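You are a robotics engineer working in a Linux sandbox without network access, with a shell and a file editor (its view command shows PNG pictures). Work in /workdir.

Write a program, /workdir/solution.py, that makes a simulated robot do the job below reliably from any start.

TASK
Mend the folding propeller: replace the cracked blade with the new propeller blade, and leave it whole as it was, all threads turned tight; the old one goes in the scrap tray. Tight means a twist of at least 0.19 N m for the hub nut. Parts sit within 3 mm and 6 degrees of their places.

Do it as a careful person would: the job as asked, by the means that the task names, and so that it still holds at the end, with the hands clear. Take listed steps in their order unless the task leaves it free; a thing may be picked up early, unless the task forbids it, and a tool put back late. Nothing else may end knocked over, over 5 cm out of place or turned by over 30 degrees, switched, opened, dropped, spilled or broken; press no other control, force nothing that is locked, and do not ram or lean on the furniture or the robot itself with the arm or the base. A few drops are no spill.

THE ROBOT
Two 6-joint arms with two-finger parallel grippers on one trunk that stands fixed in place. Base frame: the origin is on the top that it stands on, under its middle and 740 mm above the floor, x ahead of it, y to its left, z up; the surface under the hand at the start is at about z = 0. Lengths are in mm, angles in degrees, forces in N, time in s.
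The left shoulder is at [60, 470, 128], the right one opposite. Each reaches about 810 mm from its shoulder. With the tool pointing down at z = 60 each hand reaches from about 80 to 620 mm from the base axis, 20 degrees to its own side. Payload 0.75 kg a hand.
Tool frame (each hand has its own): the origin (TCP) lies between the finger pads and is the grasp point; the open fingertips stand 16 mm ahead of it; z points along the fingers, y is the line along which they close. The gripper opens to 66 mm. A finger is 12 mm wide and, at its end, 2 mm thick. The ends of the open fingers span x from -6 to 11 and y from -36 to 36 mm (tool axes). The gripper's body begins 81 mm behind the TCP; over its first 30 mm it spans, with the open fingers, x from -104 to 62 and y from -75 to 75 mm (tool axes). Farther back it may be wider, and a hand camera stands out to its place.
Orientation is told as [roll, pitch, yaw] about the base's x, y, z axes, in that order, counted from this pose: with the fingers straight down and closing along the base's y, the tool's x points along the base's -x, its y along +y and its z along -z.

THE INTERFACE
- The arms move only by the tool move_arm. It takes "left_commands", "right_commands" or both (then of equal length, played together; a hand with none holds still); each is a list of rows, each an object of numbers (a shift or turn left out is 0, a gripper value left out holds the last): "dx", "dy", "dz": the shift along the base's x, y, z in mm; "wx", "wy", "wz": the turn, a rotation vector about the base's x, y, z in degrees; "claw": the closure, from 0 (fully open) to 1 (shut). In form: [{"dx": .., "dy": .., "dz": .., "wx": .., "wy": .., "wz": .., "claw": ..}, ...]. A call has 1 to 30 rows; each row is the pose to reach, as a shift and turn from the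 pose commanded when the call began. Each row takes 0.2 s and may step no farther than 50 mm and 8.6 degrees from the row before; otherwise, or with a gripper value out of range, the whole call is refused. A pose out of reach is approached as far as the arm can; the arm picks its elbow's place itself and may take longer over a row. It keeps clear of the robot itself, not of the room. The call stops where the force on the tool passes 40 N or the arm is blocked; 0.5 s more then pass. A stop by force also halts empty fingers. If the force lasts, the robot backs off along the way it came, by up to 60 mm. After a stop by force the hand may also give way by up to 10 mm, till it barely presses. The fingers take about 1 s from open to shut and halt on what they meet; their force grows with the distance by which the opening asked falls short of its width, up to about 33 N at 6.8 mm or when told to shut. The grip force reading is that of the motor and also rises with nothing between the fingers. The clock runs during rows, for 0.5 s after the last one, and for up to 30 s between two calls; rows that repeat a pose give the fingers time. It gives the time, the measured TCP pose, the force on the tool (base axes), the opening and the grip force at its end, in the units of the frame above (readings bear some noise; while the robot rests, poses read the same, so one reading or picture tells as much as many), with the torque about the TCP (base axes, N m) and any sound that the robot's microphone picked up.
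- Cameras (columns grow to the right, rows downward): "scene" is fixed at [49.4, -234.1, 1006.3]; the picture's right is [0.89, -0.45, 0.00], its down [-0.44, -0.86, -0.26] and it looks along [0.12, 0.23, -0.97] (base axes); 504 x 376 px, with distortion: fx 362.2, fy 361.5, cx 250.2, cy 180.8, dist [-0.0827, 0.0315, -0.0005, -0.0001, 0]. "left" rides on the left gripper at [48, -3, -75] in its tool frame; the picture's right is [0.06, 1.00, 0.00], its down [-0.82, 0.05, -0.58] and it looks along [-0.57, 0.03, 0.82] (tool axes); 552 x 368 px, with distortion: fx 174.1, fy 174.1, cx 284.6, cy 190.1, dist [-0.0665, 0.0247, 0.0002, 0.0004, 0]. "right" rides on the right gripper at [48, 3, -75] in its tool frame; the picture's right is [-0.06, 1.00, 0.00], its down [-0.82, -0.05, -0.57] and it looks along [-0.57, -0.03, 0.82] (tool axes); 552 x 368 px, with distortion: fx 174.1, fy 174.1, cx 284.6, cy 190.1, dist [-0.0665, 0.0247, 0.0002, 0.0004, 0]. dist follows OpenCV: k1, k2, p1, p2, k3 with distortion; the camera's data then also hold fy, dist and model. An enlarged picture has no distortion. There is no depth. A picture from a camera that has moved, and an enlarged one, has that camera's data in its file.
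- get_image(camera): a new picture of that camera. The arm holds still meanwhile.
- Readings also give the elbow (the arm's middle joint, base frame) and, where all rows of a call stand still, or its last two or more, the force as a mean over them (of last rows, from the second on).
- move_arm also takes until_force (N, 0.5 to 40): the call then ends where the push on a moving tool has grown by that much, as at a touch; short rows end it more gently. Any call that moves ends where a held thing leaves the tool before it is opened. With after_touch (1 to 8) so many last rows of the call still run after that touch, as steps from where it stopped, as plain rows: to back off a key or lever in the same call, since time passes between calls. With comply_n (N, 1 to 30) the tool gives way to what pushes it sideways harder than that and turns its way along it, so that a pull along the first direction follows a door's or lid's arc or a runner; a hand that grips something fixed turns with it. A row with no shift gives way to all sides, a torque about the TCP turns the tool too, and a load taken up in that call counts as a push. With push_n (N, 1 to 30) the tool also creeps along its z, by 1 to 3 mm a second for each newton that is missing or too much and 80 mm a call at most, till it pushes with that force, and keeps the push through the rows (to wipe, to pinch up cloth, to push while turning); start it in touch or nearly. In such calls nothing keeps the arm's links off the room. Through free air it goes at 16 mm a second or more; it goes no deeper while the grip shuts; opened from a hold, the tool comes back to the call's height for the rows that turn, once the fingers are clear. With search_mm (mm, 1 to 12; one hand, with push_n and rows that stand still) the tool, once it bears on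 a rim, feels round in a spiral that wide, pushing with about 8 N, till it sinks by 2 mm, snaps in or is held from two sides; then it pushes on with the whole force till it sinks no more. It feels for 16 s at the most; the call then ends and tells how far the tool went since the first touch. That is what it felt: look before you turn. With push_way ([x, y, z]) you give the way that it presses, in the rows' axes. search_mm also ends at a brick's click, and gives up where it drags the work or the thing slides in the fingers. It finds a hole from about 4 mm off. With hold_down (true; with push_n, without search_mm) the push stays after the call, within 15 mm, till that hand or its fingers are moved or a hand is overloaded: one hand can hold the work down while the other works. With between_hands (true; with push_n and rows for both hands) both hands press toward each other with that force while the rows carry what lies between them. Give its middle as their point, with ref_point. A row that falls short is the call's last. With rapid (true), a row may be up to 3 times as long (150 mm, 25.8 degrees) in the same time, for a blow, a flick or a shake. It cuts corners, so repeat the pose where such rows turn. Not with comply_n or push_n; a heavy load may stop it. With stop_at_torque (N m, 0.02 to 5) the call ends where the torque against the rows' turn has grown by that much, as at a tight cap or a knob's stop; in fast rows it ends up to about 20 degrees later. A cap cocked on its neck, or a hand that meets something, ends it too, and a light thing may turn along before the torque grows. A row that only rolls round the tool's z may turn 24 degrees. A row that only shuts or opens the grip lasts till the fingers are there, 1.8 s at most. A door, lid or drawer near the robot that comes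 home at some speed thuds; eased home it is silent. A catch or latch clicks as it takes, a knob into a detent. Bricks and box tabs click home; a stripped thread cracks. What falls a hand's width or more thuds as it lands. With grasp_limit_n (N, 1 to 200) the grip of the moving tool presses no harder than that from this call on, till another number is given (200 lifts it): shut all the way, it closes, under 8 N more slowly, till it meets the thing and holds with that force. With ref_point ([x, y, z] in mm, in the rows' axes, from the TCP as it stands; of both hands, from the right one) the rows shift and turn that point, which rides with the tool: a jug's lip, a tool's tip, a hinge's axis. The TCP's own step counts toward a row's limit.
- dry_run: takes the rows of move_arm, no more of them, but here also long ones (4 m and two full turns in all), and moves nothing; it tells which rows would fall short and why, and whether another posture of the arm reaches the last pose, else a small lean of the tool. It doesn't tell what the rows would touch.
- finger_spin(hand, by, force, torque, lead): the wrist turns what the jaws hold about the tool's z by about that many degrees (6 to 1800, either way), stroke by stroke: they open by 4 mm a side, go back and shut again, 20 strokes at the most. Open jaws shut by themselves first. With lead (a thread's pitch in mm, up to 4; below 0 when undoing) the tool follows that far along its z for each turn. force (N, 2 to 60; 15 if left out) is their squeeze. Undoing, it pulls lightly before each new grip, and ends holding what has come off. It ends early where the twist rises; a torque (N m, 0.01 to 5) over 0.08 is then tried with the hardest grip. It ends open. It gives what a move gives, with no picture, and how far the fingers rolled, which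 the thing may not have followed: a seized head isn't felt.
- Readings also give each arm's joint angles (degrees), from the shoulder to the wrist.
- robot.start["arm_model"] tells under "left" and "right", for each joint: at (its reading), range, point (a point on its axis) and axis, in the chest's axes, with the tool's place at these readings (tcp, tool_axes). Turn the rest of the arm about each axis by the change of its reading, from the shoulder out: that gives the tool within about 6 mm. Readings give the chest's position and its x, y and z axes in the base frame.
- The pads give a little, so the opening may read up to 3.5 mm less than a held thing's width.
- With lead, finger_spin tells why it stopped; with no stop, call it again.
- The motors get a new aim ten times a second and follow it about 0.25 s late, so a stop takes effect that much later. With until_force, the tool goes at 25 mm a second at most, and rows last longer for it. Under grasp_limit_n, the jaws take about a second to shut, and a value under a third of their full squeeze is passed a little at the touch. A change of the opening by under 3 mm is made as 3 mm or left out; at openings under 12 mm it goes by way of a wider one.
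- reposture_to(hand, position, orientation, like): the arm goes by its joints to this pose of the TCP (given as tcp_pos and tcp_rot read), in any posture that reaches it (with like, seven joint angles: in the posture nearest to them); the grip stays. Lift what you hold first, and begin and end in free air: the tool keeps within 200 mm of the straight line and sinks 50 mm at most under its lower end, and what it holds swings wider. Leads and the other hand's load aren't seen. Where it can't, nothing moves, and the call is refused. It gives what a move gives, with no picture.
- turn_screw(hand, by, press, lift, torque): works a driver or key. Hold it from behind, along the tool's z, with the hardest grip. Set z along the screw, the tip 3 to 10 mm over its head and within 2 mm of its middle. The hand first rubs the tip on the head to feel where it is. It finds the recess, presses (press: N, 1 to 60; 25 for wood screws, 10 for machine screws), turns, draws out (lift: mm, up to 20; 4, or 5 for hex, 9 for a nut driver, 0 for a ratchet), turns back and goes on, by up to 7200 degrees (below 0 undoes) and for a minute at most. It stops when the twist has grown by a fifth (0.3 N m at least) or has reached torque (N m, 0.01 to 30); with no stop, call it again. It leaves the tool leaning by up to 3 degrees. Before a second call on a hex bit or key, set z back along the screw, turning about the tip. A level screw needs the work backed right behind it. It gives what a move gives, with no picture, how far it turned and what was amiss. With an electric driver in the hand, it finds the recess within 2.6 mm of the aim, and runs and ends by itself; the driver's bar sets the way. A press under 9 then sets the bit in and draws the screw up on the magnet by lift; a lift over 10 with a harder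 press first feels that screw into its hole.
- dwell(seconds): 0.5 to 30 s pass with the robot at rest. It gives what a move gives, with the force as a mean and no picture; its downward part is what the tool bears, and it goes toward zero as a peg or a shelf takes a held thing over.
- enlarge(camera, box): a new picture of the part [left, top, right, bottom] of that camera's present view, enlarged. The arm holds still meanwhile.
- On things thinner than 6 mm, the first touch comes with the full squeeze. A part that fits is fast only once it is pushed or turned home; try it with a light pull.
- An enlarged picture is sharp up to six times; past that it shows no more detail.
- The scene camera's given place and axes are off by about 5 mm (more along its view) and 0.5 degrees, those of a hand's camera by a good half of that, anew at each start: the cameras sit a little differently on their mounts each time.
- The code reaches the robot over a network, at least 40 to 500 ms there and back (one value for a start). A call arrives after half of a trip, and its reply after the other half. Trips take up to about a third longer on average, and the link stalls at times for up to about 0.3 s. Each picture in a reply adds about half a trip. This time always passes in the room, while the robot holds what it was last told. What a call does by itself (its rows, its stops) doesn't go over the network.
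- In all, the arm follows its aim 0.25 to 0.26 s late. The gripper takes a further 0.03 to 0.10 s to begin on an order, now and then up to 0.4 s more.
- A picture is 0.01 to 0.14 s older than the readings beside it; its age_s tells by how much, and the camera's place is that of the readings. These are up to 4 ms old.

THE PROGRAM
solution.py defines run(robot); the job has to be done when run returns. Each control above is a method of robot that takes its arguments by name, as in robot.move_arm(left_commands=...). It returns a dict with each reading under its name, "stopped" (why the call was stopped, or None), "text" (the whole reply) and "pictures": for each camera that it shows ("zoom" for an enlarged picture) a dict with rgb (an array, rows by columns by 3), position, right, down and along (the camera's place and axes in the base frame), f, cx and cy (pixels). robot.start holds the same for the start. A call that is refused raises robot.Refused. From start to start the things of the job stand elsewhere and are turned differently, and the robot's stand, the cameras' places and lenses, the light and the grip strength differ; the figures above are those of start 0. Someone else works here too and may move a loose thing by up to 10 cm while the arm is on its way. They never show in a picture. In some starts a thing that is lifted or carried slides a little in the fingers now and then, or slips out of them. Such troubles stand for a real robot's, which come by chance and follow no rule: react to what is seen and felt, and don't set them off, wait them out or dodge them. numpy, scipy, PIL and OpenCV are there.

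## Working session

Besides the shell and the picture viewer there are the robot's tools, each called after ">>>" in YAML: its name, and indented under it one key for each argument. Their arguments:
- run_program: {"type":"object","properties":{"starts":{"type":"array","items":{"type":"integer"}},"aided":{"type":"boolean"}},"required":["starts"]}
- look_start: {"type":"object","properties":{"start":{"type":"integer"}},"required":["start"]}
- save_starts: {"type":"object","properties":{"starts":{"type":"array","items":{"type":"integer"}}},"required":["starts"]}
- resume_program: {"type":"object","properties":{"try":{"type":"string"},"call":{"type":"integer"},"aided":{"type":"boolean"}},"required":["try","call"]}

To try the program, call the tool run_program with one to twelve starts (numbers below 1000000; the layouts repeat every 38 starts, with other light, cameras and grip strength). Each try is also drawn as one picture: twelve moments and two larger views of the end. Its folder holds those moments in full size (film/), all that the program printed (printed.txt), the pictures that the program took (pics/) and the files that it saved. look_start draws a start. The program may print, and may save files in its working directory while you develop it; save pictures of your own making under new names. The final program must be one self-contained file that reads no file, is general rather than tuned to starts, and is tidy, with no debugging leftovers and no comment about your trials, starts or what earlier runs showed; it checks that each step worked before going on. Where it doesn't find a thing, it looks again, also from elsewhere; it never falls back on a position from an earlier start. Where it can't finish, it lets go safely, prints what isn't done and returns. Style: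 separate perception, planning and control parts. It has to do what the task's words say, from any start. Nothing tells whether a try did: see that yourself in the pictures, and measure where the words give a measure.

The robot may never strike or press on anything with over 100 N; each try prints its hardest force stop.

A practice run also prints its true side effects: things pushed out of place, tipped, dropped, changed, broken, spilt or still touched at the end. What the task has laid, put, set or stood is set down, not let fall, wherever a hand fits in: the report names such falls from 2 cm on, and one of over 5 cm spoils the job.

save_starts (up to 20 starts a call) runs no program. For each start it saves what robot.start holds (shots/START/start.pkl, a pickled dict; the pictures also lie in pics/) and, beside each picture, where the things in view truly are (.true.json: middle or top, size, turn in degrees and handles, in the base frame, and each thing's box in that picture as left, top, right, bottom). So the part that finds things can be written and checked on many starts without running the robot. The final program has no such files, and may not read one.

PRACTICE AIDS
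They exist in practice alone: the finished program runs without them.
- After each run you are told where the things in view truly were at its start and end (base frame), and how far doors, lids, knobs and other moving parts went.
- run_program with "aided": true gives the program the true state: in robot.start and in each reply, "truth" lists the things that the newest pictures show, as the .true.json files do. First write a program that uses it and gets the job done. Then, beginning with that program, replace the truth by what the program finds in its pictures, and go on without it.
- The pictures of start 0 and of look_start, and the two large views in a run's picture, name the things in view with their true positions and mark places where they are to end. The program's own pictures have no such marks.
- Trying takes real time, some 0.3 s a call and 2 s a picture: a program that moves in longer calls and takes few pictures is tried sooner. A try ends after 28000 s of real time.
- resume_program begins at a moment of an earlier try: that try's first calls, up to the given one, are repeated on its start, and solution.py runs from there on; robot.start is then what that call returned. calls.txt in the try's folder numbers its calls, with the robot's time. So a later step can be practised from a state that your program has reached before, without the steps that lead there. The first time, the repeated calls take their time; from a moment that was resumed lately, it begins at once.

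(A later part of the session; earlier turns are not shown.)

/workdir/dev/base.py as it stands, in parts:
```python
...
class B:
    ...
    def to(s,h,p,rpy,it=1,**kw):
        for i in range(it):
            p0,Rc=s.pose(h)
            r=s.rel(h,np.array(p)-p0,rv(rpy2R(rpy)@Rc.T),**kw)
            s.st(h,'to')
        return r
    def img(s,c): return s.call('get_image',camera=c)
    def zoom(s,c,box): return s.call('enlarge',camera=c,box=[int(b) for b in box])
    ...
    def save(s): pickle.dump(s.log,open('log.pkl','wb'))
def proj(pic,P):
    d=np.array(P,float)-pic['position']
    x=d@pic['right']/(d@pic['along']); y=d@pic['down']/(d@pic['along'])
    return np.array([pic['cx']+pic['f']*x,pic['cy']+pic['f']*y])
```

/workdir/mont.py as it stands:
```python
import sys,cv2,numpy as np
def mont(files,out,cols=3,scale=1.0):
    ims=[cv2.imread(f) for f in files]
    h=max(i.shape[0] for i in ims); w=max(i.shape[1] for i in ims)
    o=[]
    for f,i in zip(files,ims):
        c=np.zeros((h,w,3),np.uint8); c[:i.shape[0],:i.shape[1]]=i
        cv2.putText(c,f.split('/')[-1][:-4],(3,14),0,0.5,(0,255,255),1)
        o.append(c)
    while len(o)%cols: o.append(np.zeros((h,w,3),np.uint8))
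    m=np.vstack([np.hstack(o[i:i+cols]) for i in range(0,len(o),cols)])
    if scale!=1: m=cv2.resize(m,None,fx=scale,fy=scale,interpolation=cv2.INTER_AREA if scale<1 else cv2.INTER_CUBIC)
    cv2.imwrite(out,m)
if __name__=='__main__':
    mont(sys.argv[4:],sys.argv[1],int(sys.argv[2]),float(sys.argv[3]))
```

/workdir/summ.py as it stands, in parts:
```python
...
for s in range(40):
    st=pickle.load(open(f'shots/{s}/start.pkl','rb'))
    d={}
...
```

```bash
cd /workdir; cut -c1-170 runs/004_start4/printed.txt | sed -n '2,75p' | grep -v "^right_"; ls runs/004_start4 runs/004_start4/pics | head -60 | tr '\n' ' '
```

```text
#1 t=3.2 to left p=[210.7, 106.8, 199.2] rot=[-0.9, 0.4, -89.4] F=[-5.4, 14.1, -4.5] T=[0.4, 0.06, 0.02] w=66.0 g=0.1 stop=None
time: 3.2
left_tcp_pos: [210.7, 106.8, 199.2]
left_tcp_rot: [-0.9, 0.4, -89.4]
left_force: [-5.4, 14.1, -4.5]
left_torque: [0.4, 0.06, 0.02]
left_gripper_width: 66.0
left_grasp_force: 0.1
left_joint angles: [67.1, 7.2, 0.0, 86.5, 0.7, 87.1, -22.4]
left_elbow: [98.1, 381.1, 418.0]
left joints allow a turn about the tool's z of: [150.0, -190.0]
chest position: [-0.0, 0.1, 128.2]
chest axes: [[1.0, 0.0, 0.0], [0.0, 1.0, 0.0], [0.0, 0.0, 1.0]] dict_keys(['stopped', 'text', 'time', 'left_tcp_pos', 'left_tcp_rot', 'left_force', 'left_torque', 'left_g
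#2 t=4.4 to left p=[214.3, 97.7, 199.8] rot=[-0.4, -0.2, -90.4] F=[-6.2, 13.4, -4.6] T=[0.22, 0.19, 0.03] w=66.0 g=0.1 stop=None
#3 t=5.7 to left p=[217.2, 97.1, 200.0] rot=[0.5, -0.2, -90.1] F=[-0.6, 3.8, -0.1] T=[-0.05, 0.03, -0.02] w=66.0 g=0.1 stop=None
#4 t=6.9 to left p=[216.2, 97.7, 198.7] rot=[0.2, -0.1, -90.0] F=[1.8, -5.3, 2.5] T=[-0.3, -0.22, 0.01] w=66.0 g=0.1 stop=None
#5 t=8.2 to left p=[215.3, 99.2, 196.6] rot=[-0.1, 0.3, -89.9] F=[3.9, -10.2, 2.8] T=[-0.26, -0.24, 0.01] w=66.0 g=0.1 stop=None
taken dict_keys(['stopped', 'text', 'taken', 'truth', 'pictures']) dict_keys(['left'])
#7 t=10.7 to left p=[213.8, 103.0, 148.5] rot=[0.2, -0.4, -89.9] F=[0.5, -2.4, 6.1] T=[0.33, 0.0, 0.03] w=66.0 g=0.1 stop=None
#8 t=11.9 to left p=[214.8, 100.7, 138.7] rot=[0.0, 0.0, -90.3] F=[-1.2, -0.2, 5.1] T=[0.32, 0.15, 0.01] w=66.0 g=0.1 stop=None
#9 t=13.1 to left p=[215.5, 101.0, 136.9] rot=[-0.1, 0.1, -90.3] F=[-3.4, 7.7, 0.2] T=[0.02, -0.09, 0.01] w=66.0 g=0.1 stop=None
#13 t=18.8 to left p=[216.3, 101.1, 141.1] rot=[0.9, -0.3, -0.2] F=[-5.0, 13.9, -4.5] T=[-0.35, -0.21, -0.05] w=66.0 g=0.1 stop=None
#14 t=20.1 to left p=[215.3, 98.5, 140.9] rot=[0.3, -0.1, 0.3] F=[-0.6, 1.5, 3.1] T=[0.39, 0.05, -0.02] w=66.0 g=0.0 stop=None
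#15 t=21.4 to left p=[214.1, 98.1, 138.6] rot=[0.0, 0.2, 0.4] F=[2.2, -6.0, 4.6] T=[0.39, 0.03, -0.02] w=66.0 g=0.1 stop=None
#19 t=25.2 to left p=[213.1, 100.4, 154.7] rot=[1.6, 1.0, 0.1] F=[-0.6, -1.7, -9.6] T=[-0.36, -0.08, 0.03] w=66.0 g=0.1 stop=None
#20 t=27.0 to left p=[216.2, 100.5, 170.6] rot=[-0.9, 0.9, -29.9] F=[-0.5, -1.3, -8.3] T=[-0.27, -0.26, 0.0] w=66.0 g=0.0 stop=None
#21 t=28.3 +.5y left p=[216.3, 100.3, 171.5] rot=[-1.0, 0.9, -30.0] F=[-0.3, -1.4, -7.9] T=[-0.26, -0.26, 0.01] w=66.0 g=0.1 stop=None
#22 t=29.5 +.5y left p=[217.0, 100.6, 172.1] rot=[-1.0, 0.8, -30.0] F=[3.2, -8.0, -2.7] T=[0.14, -0.09, 0.02] w=66.0 g=0.0 stop=None
#23 t=30.8 +.5y left p=[217.1, 100.6, 172.4] rot=[-1.1, 0.8, -30.0] F=[2.8, -9.8, -1.7] T=[0.09, -0.05, 0.06] w=66.0 g=0.1 stop=None
#24 t=32.0 +.5y left p=[217.0, 100.7, 172.6] rot=[-1.1, 0.7, -30.0] F=[2.5, -8.0, -2.2] T=[0.1, -0.09, 0.02] w=66.0 g=0.1 stop=None
#25 t=33.3 +.5y left p=[218.2, 101.1, 172.9] rot=[-1.1, 0.7, -30.1] F=[5.4, -13.3, -0.7] T=[0.18, -0.04, 0.0] w=66.0 g=0.1 stop=None
#26 t=34.5 +.5y left p=[218.2, 101.3, 173.1] rot=[-1.1, 0.7, -30.1] F=[5.2, -15.0, 1.7] T=[0.16, -0.04, 0.02] w=66.0 g=0.0 stop=None
#27 t=35.7 +.5y left p=[218.3, 101.4, 173.6] rot=[-1.2, 0.6, -30.0] F=[7.0, -14.8, 2.5] T=[0.17, -0.04, 0.0] w=66.0 g=0.1 stop=None
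#28 t=36.9 +.5y left p=[217.7, 101.9, 174.4] rot=[-1.2, 0.6, -30.0] F=[5.7, -15.7, 3.6] T=[0.12, -0.04, 0.03] w=66.0 g=0.2 stop=None
#29 t=38.2 -.5y left p=[217.6, 102.2, 174.4] rot=[-1.2, 0.6, -30.0] F=[6.6, -14.8, 2.6] T=[0.08, 0.0, 0.02] w=66.0 g=0.2 stop=None
#30 t=39.4 -.5y left p=[217.6, 102.3, 174.5] rot=[-1.2, 0.6, -30.0] F=[2.6, -7.1, -2.1] T=[-0.05, -0.1, 0.04] w=66.0 g=0.1 stop=None
#31 t=40.6 -.5y left p=[217.6, 102.3, 174.8] rot=[-1.3, 0.5, -30.0] F=[2.1, -3.9, -3.3] T=[-0.1, -0.11, -0.03] w=66.0 g=0.1 stop=None
#32 t=41.8 -.5y left p=[217.7, 102.1, 175.1] rot=[-1.3, 0.5, -30.0] F=[1.4, -3.1, -3.7] T=[-0.12, -0.15, -0.03] w=66.0 g=0.2 stop=None
#33 t=43.2 -.5y left p=[217.7, 102.1, 175.4] rot=[-1.3, 0.5, -30.1] F=[1.8, -3.6, -2.7] T=[-0.1, -0.1, -0.05] w=66.0 g=0.0 stop=None
#34 t=44.6 -.5y left p=[217.3, 101.7, 175.6] rot=[-1.4, 0.4, -30.1] F=[-0.4, 2.1, -5.8] T=[-0.16, -0.14, 0.0] w=66.0 g=0.0 stop=None
#35 t=45.8 -.5y left p=[217.3, 101.5, 176.0] rot=[-1.4, 0.4, -30.1] F=[-0.8, 2.5, -5.6] T=[-0.18, -0.13, -0.05] w=66.0 g=0.0 stop=None
#36 t=47.0 -.5y left p=[217.4, 101.8, 176.5] rot=[-1.4, 0.3, -30.1] F=[-1.5, 4.0, -5.5] T=[-0.09, -0.08, -0.01] w=66.0 g=0.1 stop=None
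#37 t=48.2 -.5y left p=[217.5, 100.9, 177.8] rot=[-1.6, 0.1, -30.1] F=[-2.2, 8.0, -6.4] T=[-0.29, -0.18, -0.01] w=66.0 g=0.1 stop=None
#38 t=49.4 -.5y left p=[217.5, 100.6, 178.2] rot=[-1.6, 0.1, -30.1] F=[-2.4, 5.7, -6.3] T=[-0.28, -0.18, -0.02] w=66.0 g=0.1 stop=None
#39 t=50.7 -.5y left p=[217.9, 99.8, 179.9] rot=[-1.7, 0.0, -30.1] F=[-4.0, 8.6, -5.8] T=[-0.3, -0.21, 0.0] w=66.0 g=0.0 stop=None
#40 t=51.9 -.5y left p=[217.7, 99.4, 180.3] rot=[-1.8, -0.1, -30.2] F=[-0.8, 2.7, -2.3] T=[0.01, -0.04, -0.06] w=66.0 g=0.1 stop=None
#41 t=53.4 +1x left p=[217.9, 99.3, 180.5] rot=[-1.8, -0.1, -30.2] F=[-0.9, 5.7, -3.4] T=[-0.05, -0.08, -0.06] w=66.0 g=0.1 stop=None
#42 t=54.6 +1x left p=[218.0, 99.2, 180.7] rot=[-1.8, -0.1, -30.2] F=[-2.3, 5.6, -3.3] T=[0.06, -0.02, -0.02] w=66.0 g=0.0 stop=None
#43 t=55.9 +1x left p=[219.2, 99.5, 181.2] rot=[-1.8, -0.2, -30.0] F=[-6.0, 10.9, -6.0] T=[-0.05, -0.08, 0.05] w=66.0 g=0.0 stop=None
#44 t=57.1 +1x left p=[220.2, 99.4, 181.5] rot=[-1.9, -0.2, -30.0] F=[-5.3, 11.0, -5.9] T=[-0.2, -0.08, 0.05] w=66.0 g=0.1 stop=None
#45 t=58.5 +1x left p=[221.2, 99.3, 182.3] rot=[-2.0, -0.4, -30.1] F=[-5.9, 10.6, -7.2] T=[-0.32, -0.2, 0.04] w=66.0 g=0.0 stop=None
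#46 t=59.7 +1x left p=[222.2, 99.0, 183.0] rot=[-2.0, -0.5, -30.0] F=[-6.5, 11.9, -6.9] T=[-0.3, -0.21, 0.06] w=66.0 g=0.0 stop=None
#47 t=61.0 +1x left p=[222.7, 98.9, 183.4] rot=[-2.1, -0.5, -30.0] F=[-7.0, 11.5, -5.8] T=[-0.24, -0.17, 0.04] w=66.0 g=0.1 stop=None
#48 t=62.3 +1x left p=[223.4, 98.7, 183.9] rot=[-2.1, -0.6, -30.0] F=[-6.5, 12.8, -7.5] T=[-0.3, -0.21, 0.04] w=66.0 g=0.0 stop=None
#49 t=63.6 +1x left p=[225.1, 99.4, 184.0] rot=[-2.1, -0.6, -30.0] F=[-6.1, 9.0, -4.0] T=[-0.14, -0.11, 0.03] w=66.0 g=0.0 stop=None
#50 t=64.9 +1x left p=[225.6, 99.4, 184.1] rot=[-2.1, -0.6, -30.0] F=[-7.1, 12.9, -6.1] T=[-0.23, -0.18, 0.04] w=66.0 g=0.0 stop=None
#51 t=66.1 -1x left p=[225.8, 99.1, 184.2] rot=[-2.2, -0.6, -30.0] F=[-4.8, 11.2, -5.4] T=[-0.28, -0.2, 0.0] w=66.0 g=0.1 stop=None
#52 t=67.3 -1x left p=[225.9, 98.9, 184.3] rot=[-2.2, -0.7, -30.0] F=[-4.4, 10.3, -4.0] T=[-0.26, -0.18, 0.01] w=66.0 g=0.0 stop=None
#53 t=68.5 -1x left p=[225.2, 98.6, 184.5] rot=[-2.2, -0.7, -30.1] F=[-2.9, 8.5, -3.4] T=[-0.27, -0.2, -0.01] w=66.0 g=0.0 stop=None
#54 t=69.9 -1x left p=[225.0, 98.4, 184.6] rot=[-2.2, -0.7, -30.1] F=[-0.9, 3.0, -0.3] T=[-0.18, -0.11, -0.02] w=66.0 g=0.1 stop=None
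#55 t=71.1 -1x left p=[223.8, 97.9, 184.5] rot=[-2.2, -0.6, -30.2] F=[0.3, 1.0, 0.9] T=[-0.11, -0.06, -0.01] w=66.0 g=0.1 stop=None
#56 t=72.3 -1x left p=[222.9, 97.4, 184.2] rot=[-2.2, -0.6, -30.2] F=[1.6, -2.1, 4.8] T=[0.24, 0.1, -0.04] w=66.0 g=0.1 stop=None
#57 t=73.6 -1x left p=[222.0, 97.7, 183.5] rot=[-2.1, -0.5, -30.2] F=[2.4, -5.0, 6.2] T=[0.38, 0.12, -0.03] w=66.0 g=0.1 stop=None
#58 t=74.8 -1x left p=[220.4, 97.1, 181.9] rot=[-2.1, -0.5, -30.3] F=[3.2, -7.2, 5.3] T=[0.35, 0.22, -0.04] w=66.0 g=0.1 stop=None
#59 t=76.1 -1x left p=[219.2, 96.7, 181.8] rot=[-2.1, -0.5, -30.3] F=[4.0, -7.5, 4.1] T=[0.12, 0.14, -0.01] w=66.0 g=0.0 stop=None
#60 t=77.5 -1x left p=[218.7, 96.7, 181.6] rot=[-2.1, -0.5, -30.3] F=[2.5, -3.4, 1.8] T=[-0.12, 0.05, -0.04] w=66.0 g=0.1 stop=None
runs/004_start4: calls.txt film film.png log.pkl pics printed.txt solution.py  runs/004_start4/pics: 000_left.json 000_left.png 000_right.json 000_right.png 000_scene.json 000_scene.png 007_left.json 007_left.png 012_left.json 012_left.png 013_zoom.json 013_zoom.png 014_zoom.json 014_zoom.png 019_left.json 019_left.png 020_zoom.json 020_zoom.png 021_zoom.json 021_zoom.png 
```

```bash
cd /workdir; P=runs/004_start4/pics; python3 mont.py pics/m.png 3 1.15 $P/012_left.png $P/013_zoom.png $P/014_zoom.png $P/019_left.png $P/020_zoom.png $P/021_zoom.png; cat $P/012_left.json $P/013_zoom.json; python3 -c "
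import pickle
L=pickle.load(open('runs/004_start4/log.pkl','rb'))
print(L[0][2].keys()); print(L[0][2].get('truth')); print(L[5][2]['truth'])"
```

```text
{"position": [211.3, 149.4, 213.3], "right": [0.9984, 0.0563, -0.0016], "down": [0.047, -0.8188, 0.5721], "along": [0.0309, -0.5713, -0.8202], "f": 174.1, "cx": 284.6, "cy": 190.1, "fy": 174.1, "dist": [-0.0665, 0.0247, 0.0002, 0.0004, 0], "model": "radial", "age_s": 0.053}{"position": [211.3, 149.3, 213.3], "right": [0.9984, 0.0563, -0.0016], "down": [0.0471, -0.8188, 0.5721], "along": [0.0309, -0.5713, -0.8202], "f": 459.1, "cx": 277.8, "cy": 415.9, "age_s": 0.045}dict_keys(['stopped', 'text', 'time', 'left_tcp_pos', 'left_tcp_rot', 'left_force', 'left_torque', 'left_gripper_width', 'left_grasp_force', 'left_joint angles', 'left_elbow', 'right_tcp_pos', 'right_tcp_rot', 'right_force', 'right_torque', 'right_gripper_width', 'right_grasp_force', 'right_joint angles', 'right_elbow', "left joints allow a turn about the tool's z of", 'chest position', 'chest axes', 'truth', 'pictures'])
[{'name': 'propeller blade', 'centre': [288.0, 428.0, 28.0], 'size': [175.0, 38.0, 8.0], 'yaw': 15.0, 'tilt': 0, 'foot_top_z': [24.0, 32.0]}, {'name': 'propeller blade', 'centre': [215.0, 203.0, 49.0], 'size': [175.0, 38.0, 8.0], 'yaw': 90.0, 'tilt': 0, 'foot_top_z': [45.0, 53.0]}, {'name': 'clamp bar', 'centre': [215.0, 100.0, 57.0], 'size': [74.0, 24.0, 9.0], 'yaw': -90.0, 'tilt': 0, 'foot_top_z': [53.0, 62.0]}, {'name': 'spinner', 'centre': [215.0, 100.0, 85.0], 'size': [36.0, 36.0, 46.0], 'yaw': -90.0, 'tilt': 0, 'foot_top_z': [62.0, 108.0]}, {'name': 'cracked blade', 'centre': [215.0, -3.0, 49.0], 'size': [175.0, 38.0, 8.0], 'yaw': -90.0, 'tilt': 0, 'foot_top_z': [45.0, 53.0]}, {'name': 'scrap tray', 'top': [227.0, -221.0, 4.0], 'size':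 [90.0, 220.0], 'yaw': -127.0}, {'name': 'field case', 'centre': [570.0, -330.0, 38.0], 'size': [300.0, 210.0, 75.0], 'yaw': -90.0, 'tilt': 0, 'foot_top_z': [0.0, 75.0]}, {'name': 'leaflet', 'centre': [497.0, 100.0, 133.0], 'size': [420.0, 193.0, 265.0], 'yaw': -99.0, 'tilt': 0, 'foot_top_z': [0.0, 265.0]}, {'name': 'scrap tray', 'centre': [227.0, -221.0, 14.0], 'size': [100.0, 230.0, 28.0], 'yaw': -127.0, 'tilt': 0, 'foot_top_z': [0.0, 28.0]}, {'name': 'copper link', 'centre': [-20.0, -100.0, 8.0], 'size': [42.0, 14.0, 16.0], 'yaw': -90.0, 'tilt': 0, 'foot_top_z': [0.0, 17.0]}, {'name': 'blade rest', 'centre': [286.0, 427.0, 12.0], 'size': [90.0, 200.0, 24.0], 'yaw': -75.0, 'tilt': 0, 'foot_top_z': [0.0, 24.0]}]
[{'name': 'propeller blade', 'centre': [288.0, 428.0, 28.0], 'size': [175.0, 38.0, 8.0], 'yaw': 15.0, 'tilt': 0, 'foot_top_z': [24.0, 32.0]}, {'name': 'propeller blade', 'centre': [215.0, 203.0, 49.0], 'size': [175.0, 38.0, 8.0], 'yaw': 90.0, 'tilt': 0, 'foot_top_z': [45.0, 53.0]}, {'name': 'clamp bar', 'centre': [215.0, 100.0, 57.0], 'size': [74.0, 24.0, 9.0], 'yaw': -90.0, 'tilt': 0, 'foot_top_z': [53.0, 62.0]}, {'name': 'spinner', 'centre': [215.0, 100.0, 85.0], 'size': [36.0, 36.0, 46.0], 'yaw': -90.0, 'tilt': 0, 'foot_top_z': [62.0, 108.0]}, {'name': 'cracked blade', 'centre': [215.0, -3.0, 49.0], 'size': [175.0, 38.0, 8.0], 'yaw': -90.0, 'tilt': 0, 'foot_top_z': [45.0, 53.0]}, {'name': 'scrap tray', 'top': [227.0, -221.0, 4.0], 'size': [90.0, 220.0], 'yaw': -127.0}, {'name': 'field case', 'centre': [570.0, -330.0, 38.0], 'size': [300.0, 210.0, 75.0], 'yaw': -90.0, 'tilt': 0, 'foot_top_z': [0.0, 75.0]}, {'name': 'leaflet', 'centre': [497.0, 100.0, 133.0], 'size': [420.0, 193.0, 265.0], 'yaw': -99.0, 'tilt': 0, 'foot_top_z': [0.0, 265.0]}, {'name': 'scrap tray',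 'centre': [227.0, -221.0, 14.0], 'size': [100.0, 230.0, 28.0], 'yaw': -127.0, 'tilt': 0, 'foot_top_z': [0.0, 28.0]}, {'name': 'copper link', 'centre': [-20.0, -100.0, 8.0], 'size': [42.0, 14.0, 16.0], 'yaw': -90.0, 'tilt': 0, 'foot_top_z': [0.0, 17.0]}, {'name': 'blade rest', 'centre': [286.0, 427.0, 12.0], 'size': [90.0, 200.0, 24.0], 'yaw': -75.0, 'tilt': 0, 'foot_top_z': [0.0, 24.0]}]
```

View /workdir/pics/m.png

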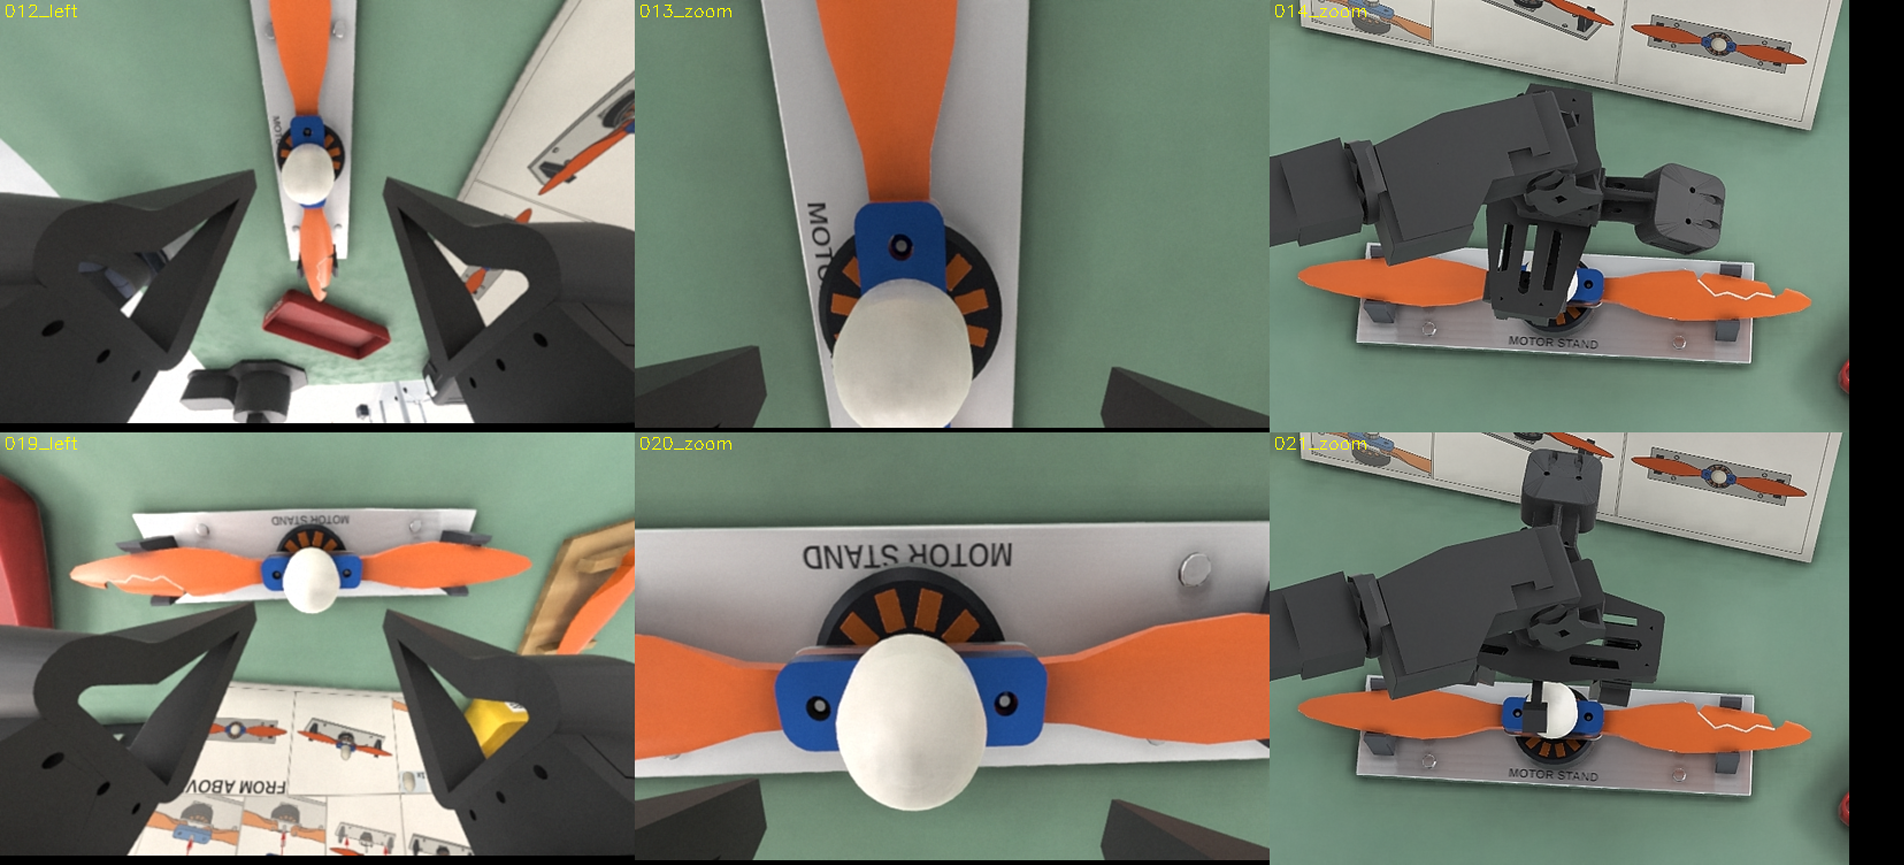

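```bash
cd /workdir; cat > dev/e2.py <<'E'
def zoom_at(b,cam,P,half,full):
    u=proj(full,P)
    w=half; h=half*368/552
    x0=np.clip(u[0]-w,0,552-2*w); y0=np.clip(u[1]-h,0,368-2*h)
    return b.zoom(cam,[x0,y0,x0+2*w,y0+2*h])
def run(robot):
    b=B(robot)
    H=np.array([215,100,0.])
    try:
        # side view from the left arm, tool leaning
        b.to('left',[215,100,200],[0,0,-90],it=2)
        b.img('left')
        b.to('left',[215,100,200],[0,0,0],it=2)
        b.img('left')
        b.to('left',[120,130,120],[0,-20,0],it=2)
        f=b.img('left')['pictures']['left']
        zoom_at(b,'left',H+[0,0,55],70,f)
        zoom_at(b,'left',H+[0,-150,35],50,f)
        zoom_at(b,'left',H+[0,-80,45],60,f)
        b.to('left',[130,150,70],[0,-25,-10],it=2)
        f=b.img('left')['pictures']['left']
        zoom_at(b,'left',H+[0,0,55],70,f)
        b.to('left',[130,150,200],[0,0,-10],it=1)
        b.to('left',[240,415,130],[0,0,15],it=2)
        f=b.img('left')['pictures']['left']
        zoom_at(b,'left',[240,415,28],90,f)
        b.to('left',[288,428,130],[0,0,-75],it=2)
        f=b.img('left')['pictures']['left']
        zoom_at(b,'left',[288,428,28],130,f)
    finally: b.save()
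E
cat dev/base.py dev/e2.py > solution.py
```

```text
(no output)
```

>>> run_program:
  starts: [4]
  aided: true

```text
start 4: the program ran to its end; ended at 36 s after 25 calls; force stops 0; side effects: none; picture: runs/005_start4/film.png
truly, at the start (base frame, mm): propeller blade middle [288.0, 428.0, 28.0], turned 15.0 degrees; propeller blade middle [215.0, 203.0, 49.0], turned 90.0 degrees; clamp bar middle [215.0, 100.0, 57.0], turned -90.0 degrees; spinner middle [215.0, 100.0, 85.0], turned -90.0 degrees; cracked blade middle [215.0, -3.0, 49.0], turned -90.0 degrees; scrap tray top [227.0, -221.0, 4.0], turned -127.0 degrees; field case middle [570.0, -330.0, 38.0], turned -90.0 degrees; blade rest middle [286.0, 427.0, 12.0], turned -75.0 degrees; scrap tray middle [227.0, -221.0, 14.0], turned -127.0 degrees; leaflet middle [497.0, 100.0, 133.0], turned -99.0 degrees
truly, at the end (base frame, mm): propeller blade middle [288.0, 428.0, 28.0], turned 15.0 degrees; propeller blade middle [215.0, 203.0, 49.0], turned 90.0 degrees; clamp bar middle [215.0, 100.0, 57.0], turned -90.0 degrees; spinner middle [215.0, 100.0, 85.0], turned -90.0 degrees; cracked blade middle [215.0, -3.0, 49.0], turned -90.0 degrees; scrap tray top [227.0, -221.0, 4.0], turned -127.0 degrees; blade rest middle [286.0, 427.0, 12.0], turned -75.0 degrees; field case middle [570.0, -330.0, 38.0], turned -90.0 degrees; parts bin middle [550.0, 440.0, 30.0], turned -90.0 degrees; parts bin middle [550.0, 610.0, 30.0], turned -90.0 degrees; scrap tray middle [227.0, -221.0, 14.0], turned -127.0 degrees; leaflet middle [497.0, 100.0, 133.0], turned -99.0 degrees
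#1 t=3.2 to left p=[210.7, 106.8, 199.2] rot=[-0.9, 0.4, -89.4] F=[-5.4, 14.1, -4.5] T=[0.4, 0.06, 0.02] w=66.0 g=0.1 stop=None
#2 t=4.4 to left p=[214.3, 97.7, 199.8] rot=[-0.4, -0.2, -90.4] F=[-6.2, 13.4, -4.6] T=[0.22, 0.19, 0.03] w=66.0 g=0.1 stop=None
#4 t=8.6 to left p=[218.2, 97.6, 200.1] rot=[1.4, -0.6, -0.5] F=[-6.1, 13.7, -6.8] T=[-0.38, -0.04, -0.06] w=66.0 g=0.2 stop=None
#5 t=9.8 to left p=[215.7, 97.0, 194.2] rot=[1.1, 0.3, 0.0] F=[5.2, -13.0, 5.2] T=[0.33, 0.05, 0.01] w=66.0 g=0.0 stop=None
#7 t=12.7 to left p=[122.2, 131.5, 118.9] rot=[0.3, -20.2, 0.0] F=[-0.1, -14.0, 1.1] T=[0.34, 0.0, 0.2] w=66.0 g=0.0 stop=None
#8 t=13.9 to left p=[119.4, 131.2, 118.5] rot=[0.3, -20.5, -0.4] F=[0.0, -5.0, -5.4] T=[-0.11, 0.03, -0.07] w=66.0 g=0.1 stop=None
#13 t=18.6 to left p=[130.3, 150.7, 73.9] rot=[-0.3, -24.2, -9.6] F=[-0.6, -14.5, -2.0] T=[0.23, 0.02, 0.21] w=66.0 g=0.0 stop=None
#14 t=19.8 to left p=[130.7, 151.0, 72.0] rot=[-0.8, -25.2, -9.9] F=[-1.3, -6.8, 0.1] T=[0.32, -0.04, 0.25] w=66.0 g=0.0 stop=None
#17 t=23.6 to left p=[129.1, 148.9, 198.1] rot=[0.2, -0.1, -9.9] F=[-1.7, 4.3, -8.0] T=[-0.3, -0.16, 0.02] w=66.0 g=0.0 stop=None
#18 t=27.0 to left p=[238.4, 414.0, 137.9] rot=[-0.9, 0.6, 14.9] F=[6.9, -2.3, 4.5] T=[0.12, 0.34, 0.03] w=66.0 g=0.1 stop=None
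#19 t=28.3 to left p=[240.0, 414.7, 131.3] rot=[-0.7, -0.6, 15.1] F=[3.1, 0.9, 5.6] T=[0.03, 0.33, -0.02] w=66.0 g=0.1 stop=None
#22 t=33.2 to left p=[283.1, 428.0, 125.9] rot=[-0.4, 0.0, -74.4] F=[-10.1, 1.3, -2.4] T=[-0.04, 0.4, 0.08] w=66.0 g=0.1 stop=None
#23 t=34.4 to left p=[289.3, 428.0, 129.7] rot=[0.2, -0.2, -75.4] F=[-9.7, 0.0, -5.0] T=[-0.17, -0.36, 0.09] w=66.0 g=0.1 stop=None
```

```bash
cd /workdir; P=$(ls -d runs/* | tail -1)/pics; ls $P/*.png | tr '\n' ' '; python3 mont.py pics/m.png 3 1.15 $(ls $P/*.png | tail -10 | grep -v xxx | sed -n '1,4p;6p;7,10p')
```

```text
runs/005_start4/pics/000_left.png runs/005_start4/pics/000_right.png runs/005_start4/pics/000_scene.png runs/005_start4/pics/003_left.png runs/005_start4/pics/007_left.png runs/005_start4/pics/011_left.png runs/005_start4/pics/012_zoom.png runs/005_start4/pics/013_zoom.png runs/005_start4/pics/015_zoom.png runs/005_start4/pics/018_left.png runs/005_start4/pics/019_zoom.png runs/005_start4/pics/025_left.png runs/005_start4/pics/026_zoom.png runs/005_start4/pics/030_left.png runs/005_start4/pics/031_zoom.png 
```

View /workdir/pics/m.png

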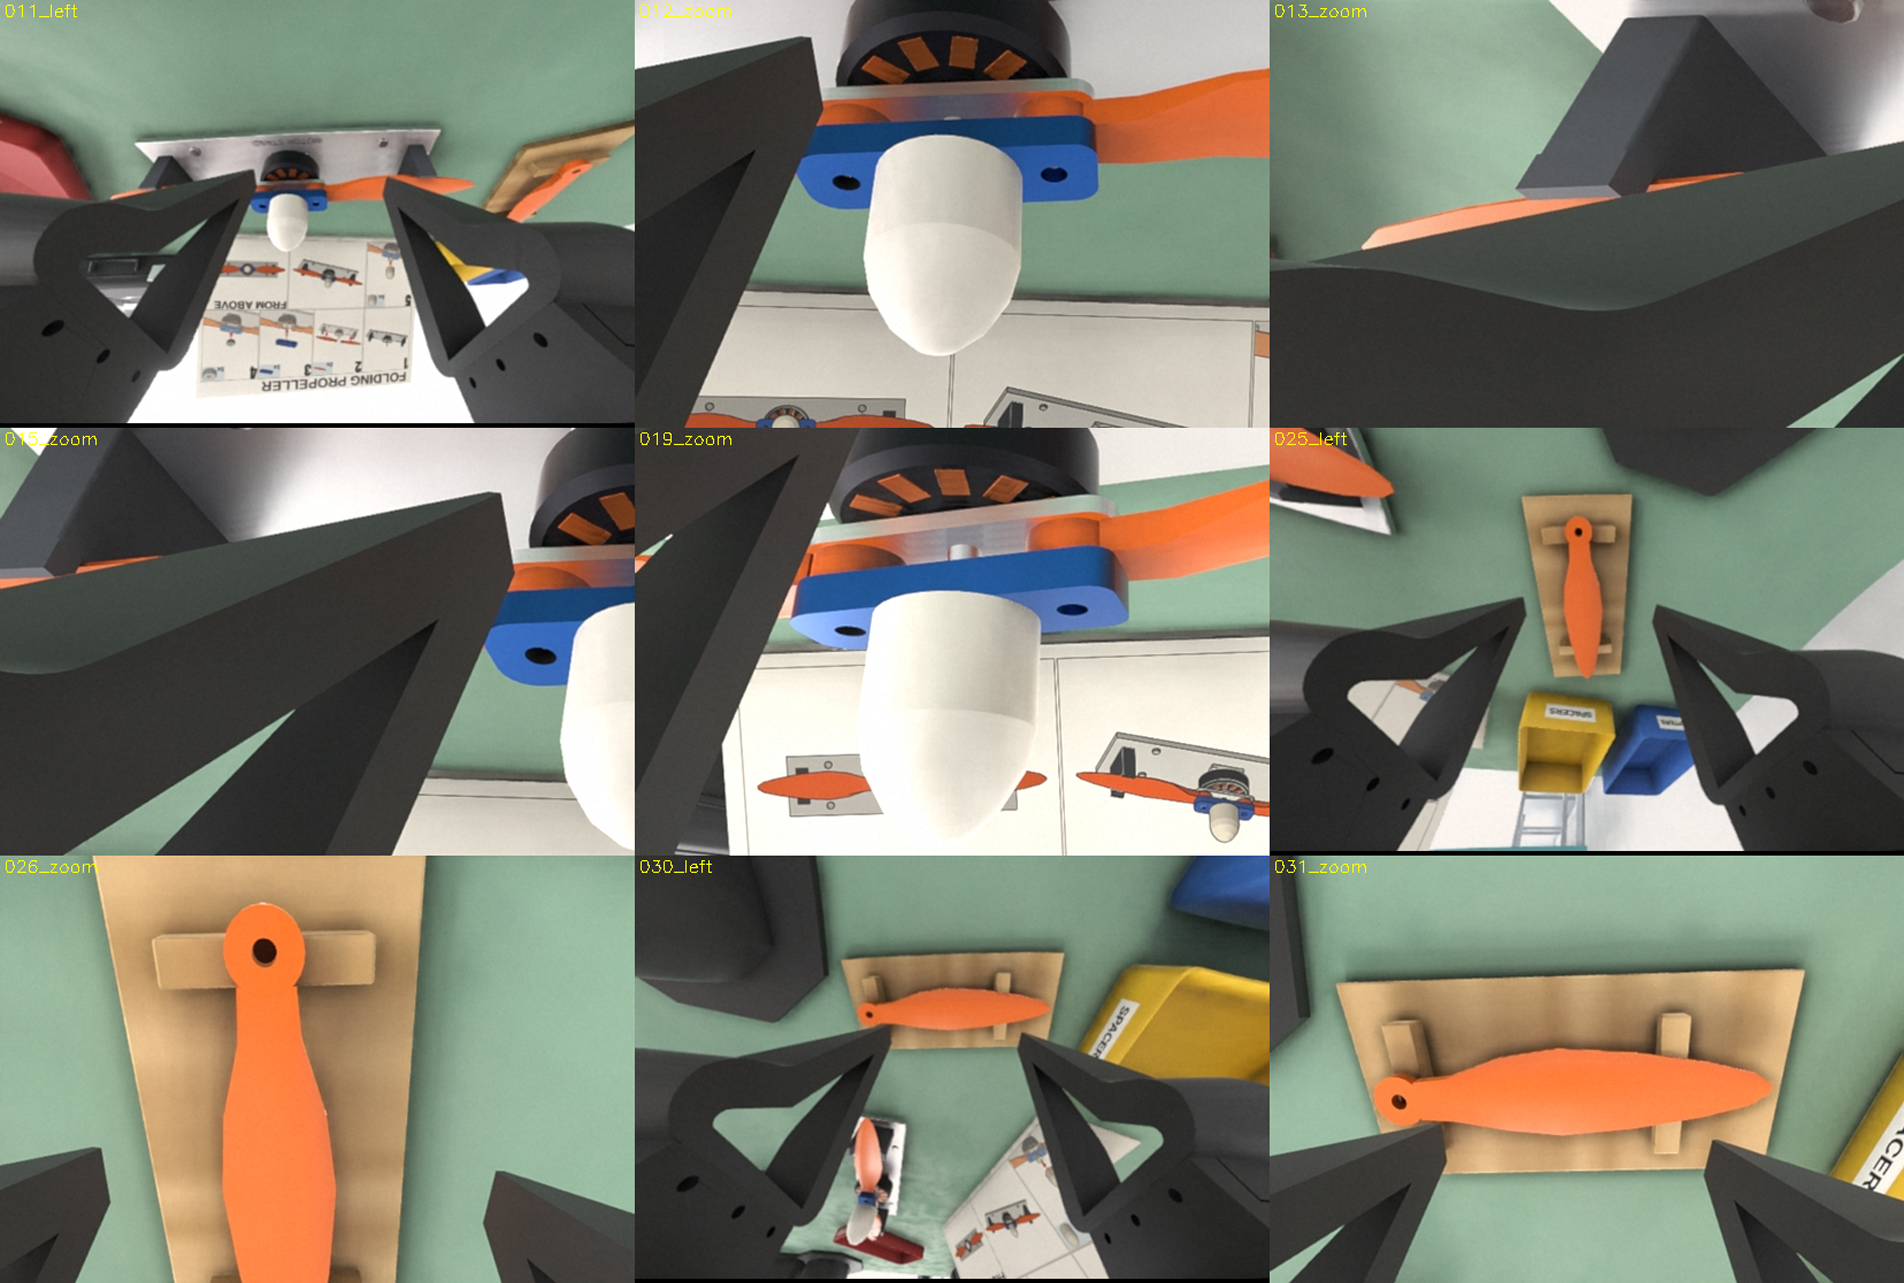

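```bash
cd /workdir; cat > dev/tools.py <<'E'
import numpy as np, cv2, json, pickle, glob
from scipy.spatial.transform import Rotation as Rot
np.set_printoptions(precision=2, suppress=True, linewidth=170)
def load(path):
    j=json.load(open(path[:-4]+'.json'))
    for k in ('position','right','down','along','dist'):
        if k in j: j[k]=np.array(j[k],float)
    j['rgb']=cv2.imread(path)[:,:,::-1].copy()
    return j
def crop(path,out,box,s=4,grid=10):
    im=cv2.imread(path); x0,y0,x1,y1=box
    c=cv2.resize(im[y0:y1,x0:x1],None,fx=s,fy=s,interpolation=cv2.INTER_CUBIC)
    cv2.imwrite(out,c)
E
cat > dev/m1.py <<'E'
import sys; sys.path.insert(0,'dev')
from tools import *
def rect(pic,z,x0,x1,y0,y1,res=0.25):
    xs=np.arange(x1,x0,-res); ys=np.arange(y1,y0,-res)
    X,Y=np.meshgrid(xs,ys,indexing='ij')
    d=np.stack([X,Y,np.full_like(X,z)],-1)-pic['position']
    w=d@pic['along']; u=pic['cx']+pic['f']*(d@pic['right'])/w; v=pic['cy']+pic['f']*(d@pic['down'])/w
    im=cv2.remap(pic['rgb'],u.astype('f4'),v.astype('f4'),cv2.INTER_CUBIC)[:,:,::-1].copy()
    for x in range(int(x0//20+1)*20,int(x1),20):
        r=int((x1-x)/res); cv2.line(im,(0,r),(12,r),(0,255,255),1); cv2.putText(im,str(x),(14,r+4),0,0.4,(0,255,255),1)
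    for y in range(int(y0//20+1)*20,int(y1),20):
        c=int((y1-y)/res); cv2.line(im,(c,0),(c,12),(0,255,255),1); cv2.putText(im,str(y),(c-12,24),0,0.4,(0,255,255),1)
    return im
p=load('runs/003_start4/pics/007_zoom.png')
cv2.imwrite('pics/m.png',np.vstack([rect(p,5,155,275,-110,310),rect(p,49,165,265,-110,310)]))
# colours
for s in range(0,40,3):
    st=pickle.load(open(f'shots/{s}/start.pkl','rb'))
    o=[]
    for c in ('scene','left','right'):
        im=st['pictures'][c]['rgb'].astype(float)+4
        a=np.log(im[...,0]/im[...,1]); b=np.log(im[...,2]/im[...,1])
        m=(a<-0.1)&(a>-0.7)&(b<-0.02)&(b>-0.5)&(im[...,1]>70)
        w=(im.min(-1)>150)
        o.append(f"{c} tab {np.median(a[m]):.2f} {np.median(b[m]):.2f} G{np.median(im[...,1][m]):.0f} wh {np.median(a[w]):.2f} {np.median(b[w]):.2f} f{st['pictures'][c]['f']} {im.shape[:2]}")
    print(s,*o,sep=' | ')
E
python3 dev/m1.py
```

```text
0 | scene tab -0.22 -0.16 G139 wh -0.04 0.02 f362.2 (376, 504) | left tab -0.21 -0.13 G170 wh -0.00 -0.03 f174.1 (368, 552) | right tab -0.19 -0.15 G154 wh 0.00 -0.05 f174.1 (368, 552)
3 | scene tab -0.27 -0.10 G144 wh -0.08 0.05 f396.9 (376, 504) | left tab -0.27 -0.10 G171 wh -0.05 0.00 f174.1 (368, 552) | right tab -0.25 -0.12 G137 wh -0.02 -0.02 f174.1 (368, 552)
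6 | scene tab -0.24 -0.16 G136 wh -0.06 0.01 f382.7 (376, 504) | left tab -0.21 -0.17 G145 wh 0.00 -0.02 f174.1 (368, 552) | right tab -0.20 -0.17 G136 wh -0.01 0.00 f174.1 (368, 552)
9 | scene tab -0.18 -0.17 G156 wh 0.03 -0.04 f440.4 (376, 504) | left tab -0.23 -0.09 G144 wh -0.00 0.01 f174.1 (368, 552) | right tab -0.23 -0.13 G142 wh -0.01 -0.02 f174.1 (368, 552)
12 | scene tab -0.20 -0.14 G129 wh -0.01 0.03 f431.5 (376, 504) | left tab -0.19 -0.11 G149 wh 0.02 0.00 f174.1 (368, 552) | right tab -0.22 -0.15 G130 wh -0.01 -0.03 f174.1 (368, 552)
15 | scene tab -0.22 -0.16 G124 wh -0.01 -0.01 f479.3 (376, 504) | left tab -0.30 -0.09 G170 wh -0.09 0.01 f174.1 (368, 552) | right tab -0.23 -0.12 G143 wh -0.03 -0.01 f174.1 (368, 552)
18 | scene tab -0.22 -0.15 G162 wh -0.06 0.01 f469.2 (376, 504) | left tab -0.18 -0.18 G147 wh 0.02 -0.03 f174.1 (368, 552) | right tab -0.20 -0.07 G139 wh 0.13 -0.06 f174.1 (368, 552)
21 | scene tab -0.17 -0.16 G123 wh 0.01 0.01 f407.8 (376, 504) | left tab -0.22 -0.12 G166 wh 0.00 -0.02 f174.1 (368, 552) | right tab -0.22 -0.12 G153 wh -0.01 -0.01 f174.1 (368, 552)
24 | scene tab -0.23 -0.12 G145 wh -0.03 0.04 f449.6 (376, 504) | left tab -0.22 -0.08 G162 wh 0.00 0.01 f174.1 (368, 552) | right tab -0.24 -0.10 G160 wh -0.02 -0.00 f174.1 (368, 552)
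27 | scene tab -0.25 -0.15 G133 wh -0.04 0.00 f479.3 (376, 504) | left tab -0.21 -0.15 G125 wh 0.02 -0.03 f174.1 (368, 552) | right tab -0.21 -0.17 G132 wh 0.01 -0.06 f174.1 (368, 552)
30 | scene tab -0.22 -0.14 G170 wh -0.05 0.01 f479.3 (376, 504) | left tab -0.21 -0.15 G155 wh 0.01 -0.04 f174.1 (368, 552) | right tab -0.23 -0.14 G163 wh -0.01 -0.03 f174.1 (368, 552)
33 | scene tab -0.23 -0.16 G146 wh -0.04 0.01 f479.3 (376, 504) | left tab -0.22 -0.18 G148 wh 0.00 -0.07 f174.1 (368, 552) | right tab -0.18 -0.21 G132 wh 0.00 -0.03 f174.1 (368, 552)
36 | scene tab -0.23 -0.16 G140 wh -0.02 0.00 f428.4 (376, 504) | left tab -0.23 -0.14 G160 wh -0.01 -0.04 f174.1 (368, 552) | right tab -0.22 -0.16 G142 wh -0.02 0.01 f174.1 (368, 552)
39 | scene tab -0.27 -0.12 G134 wh -0.05 0.02 f431.3 (376, 504) | left tab -0.22 -0.13 G171 wh -0.01 -0.04 f174.1 (368, 552) | right tab -0.22 -0.12 G152 wh 0.00 -0.03 f174.1 (368, 552)
```

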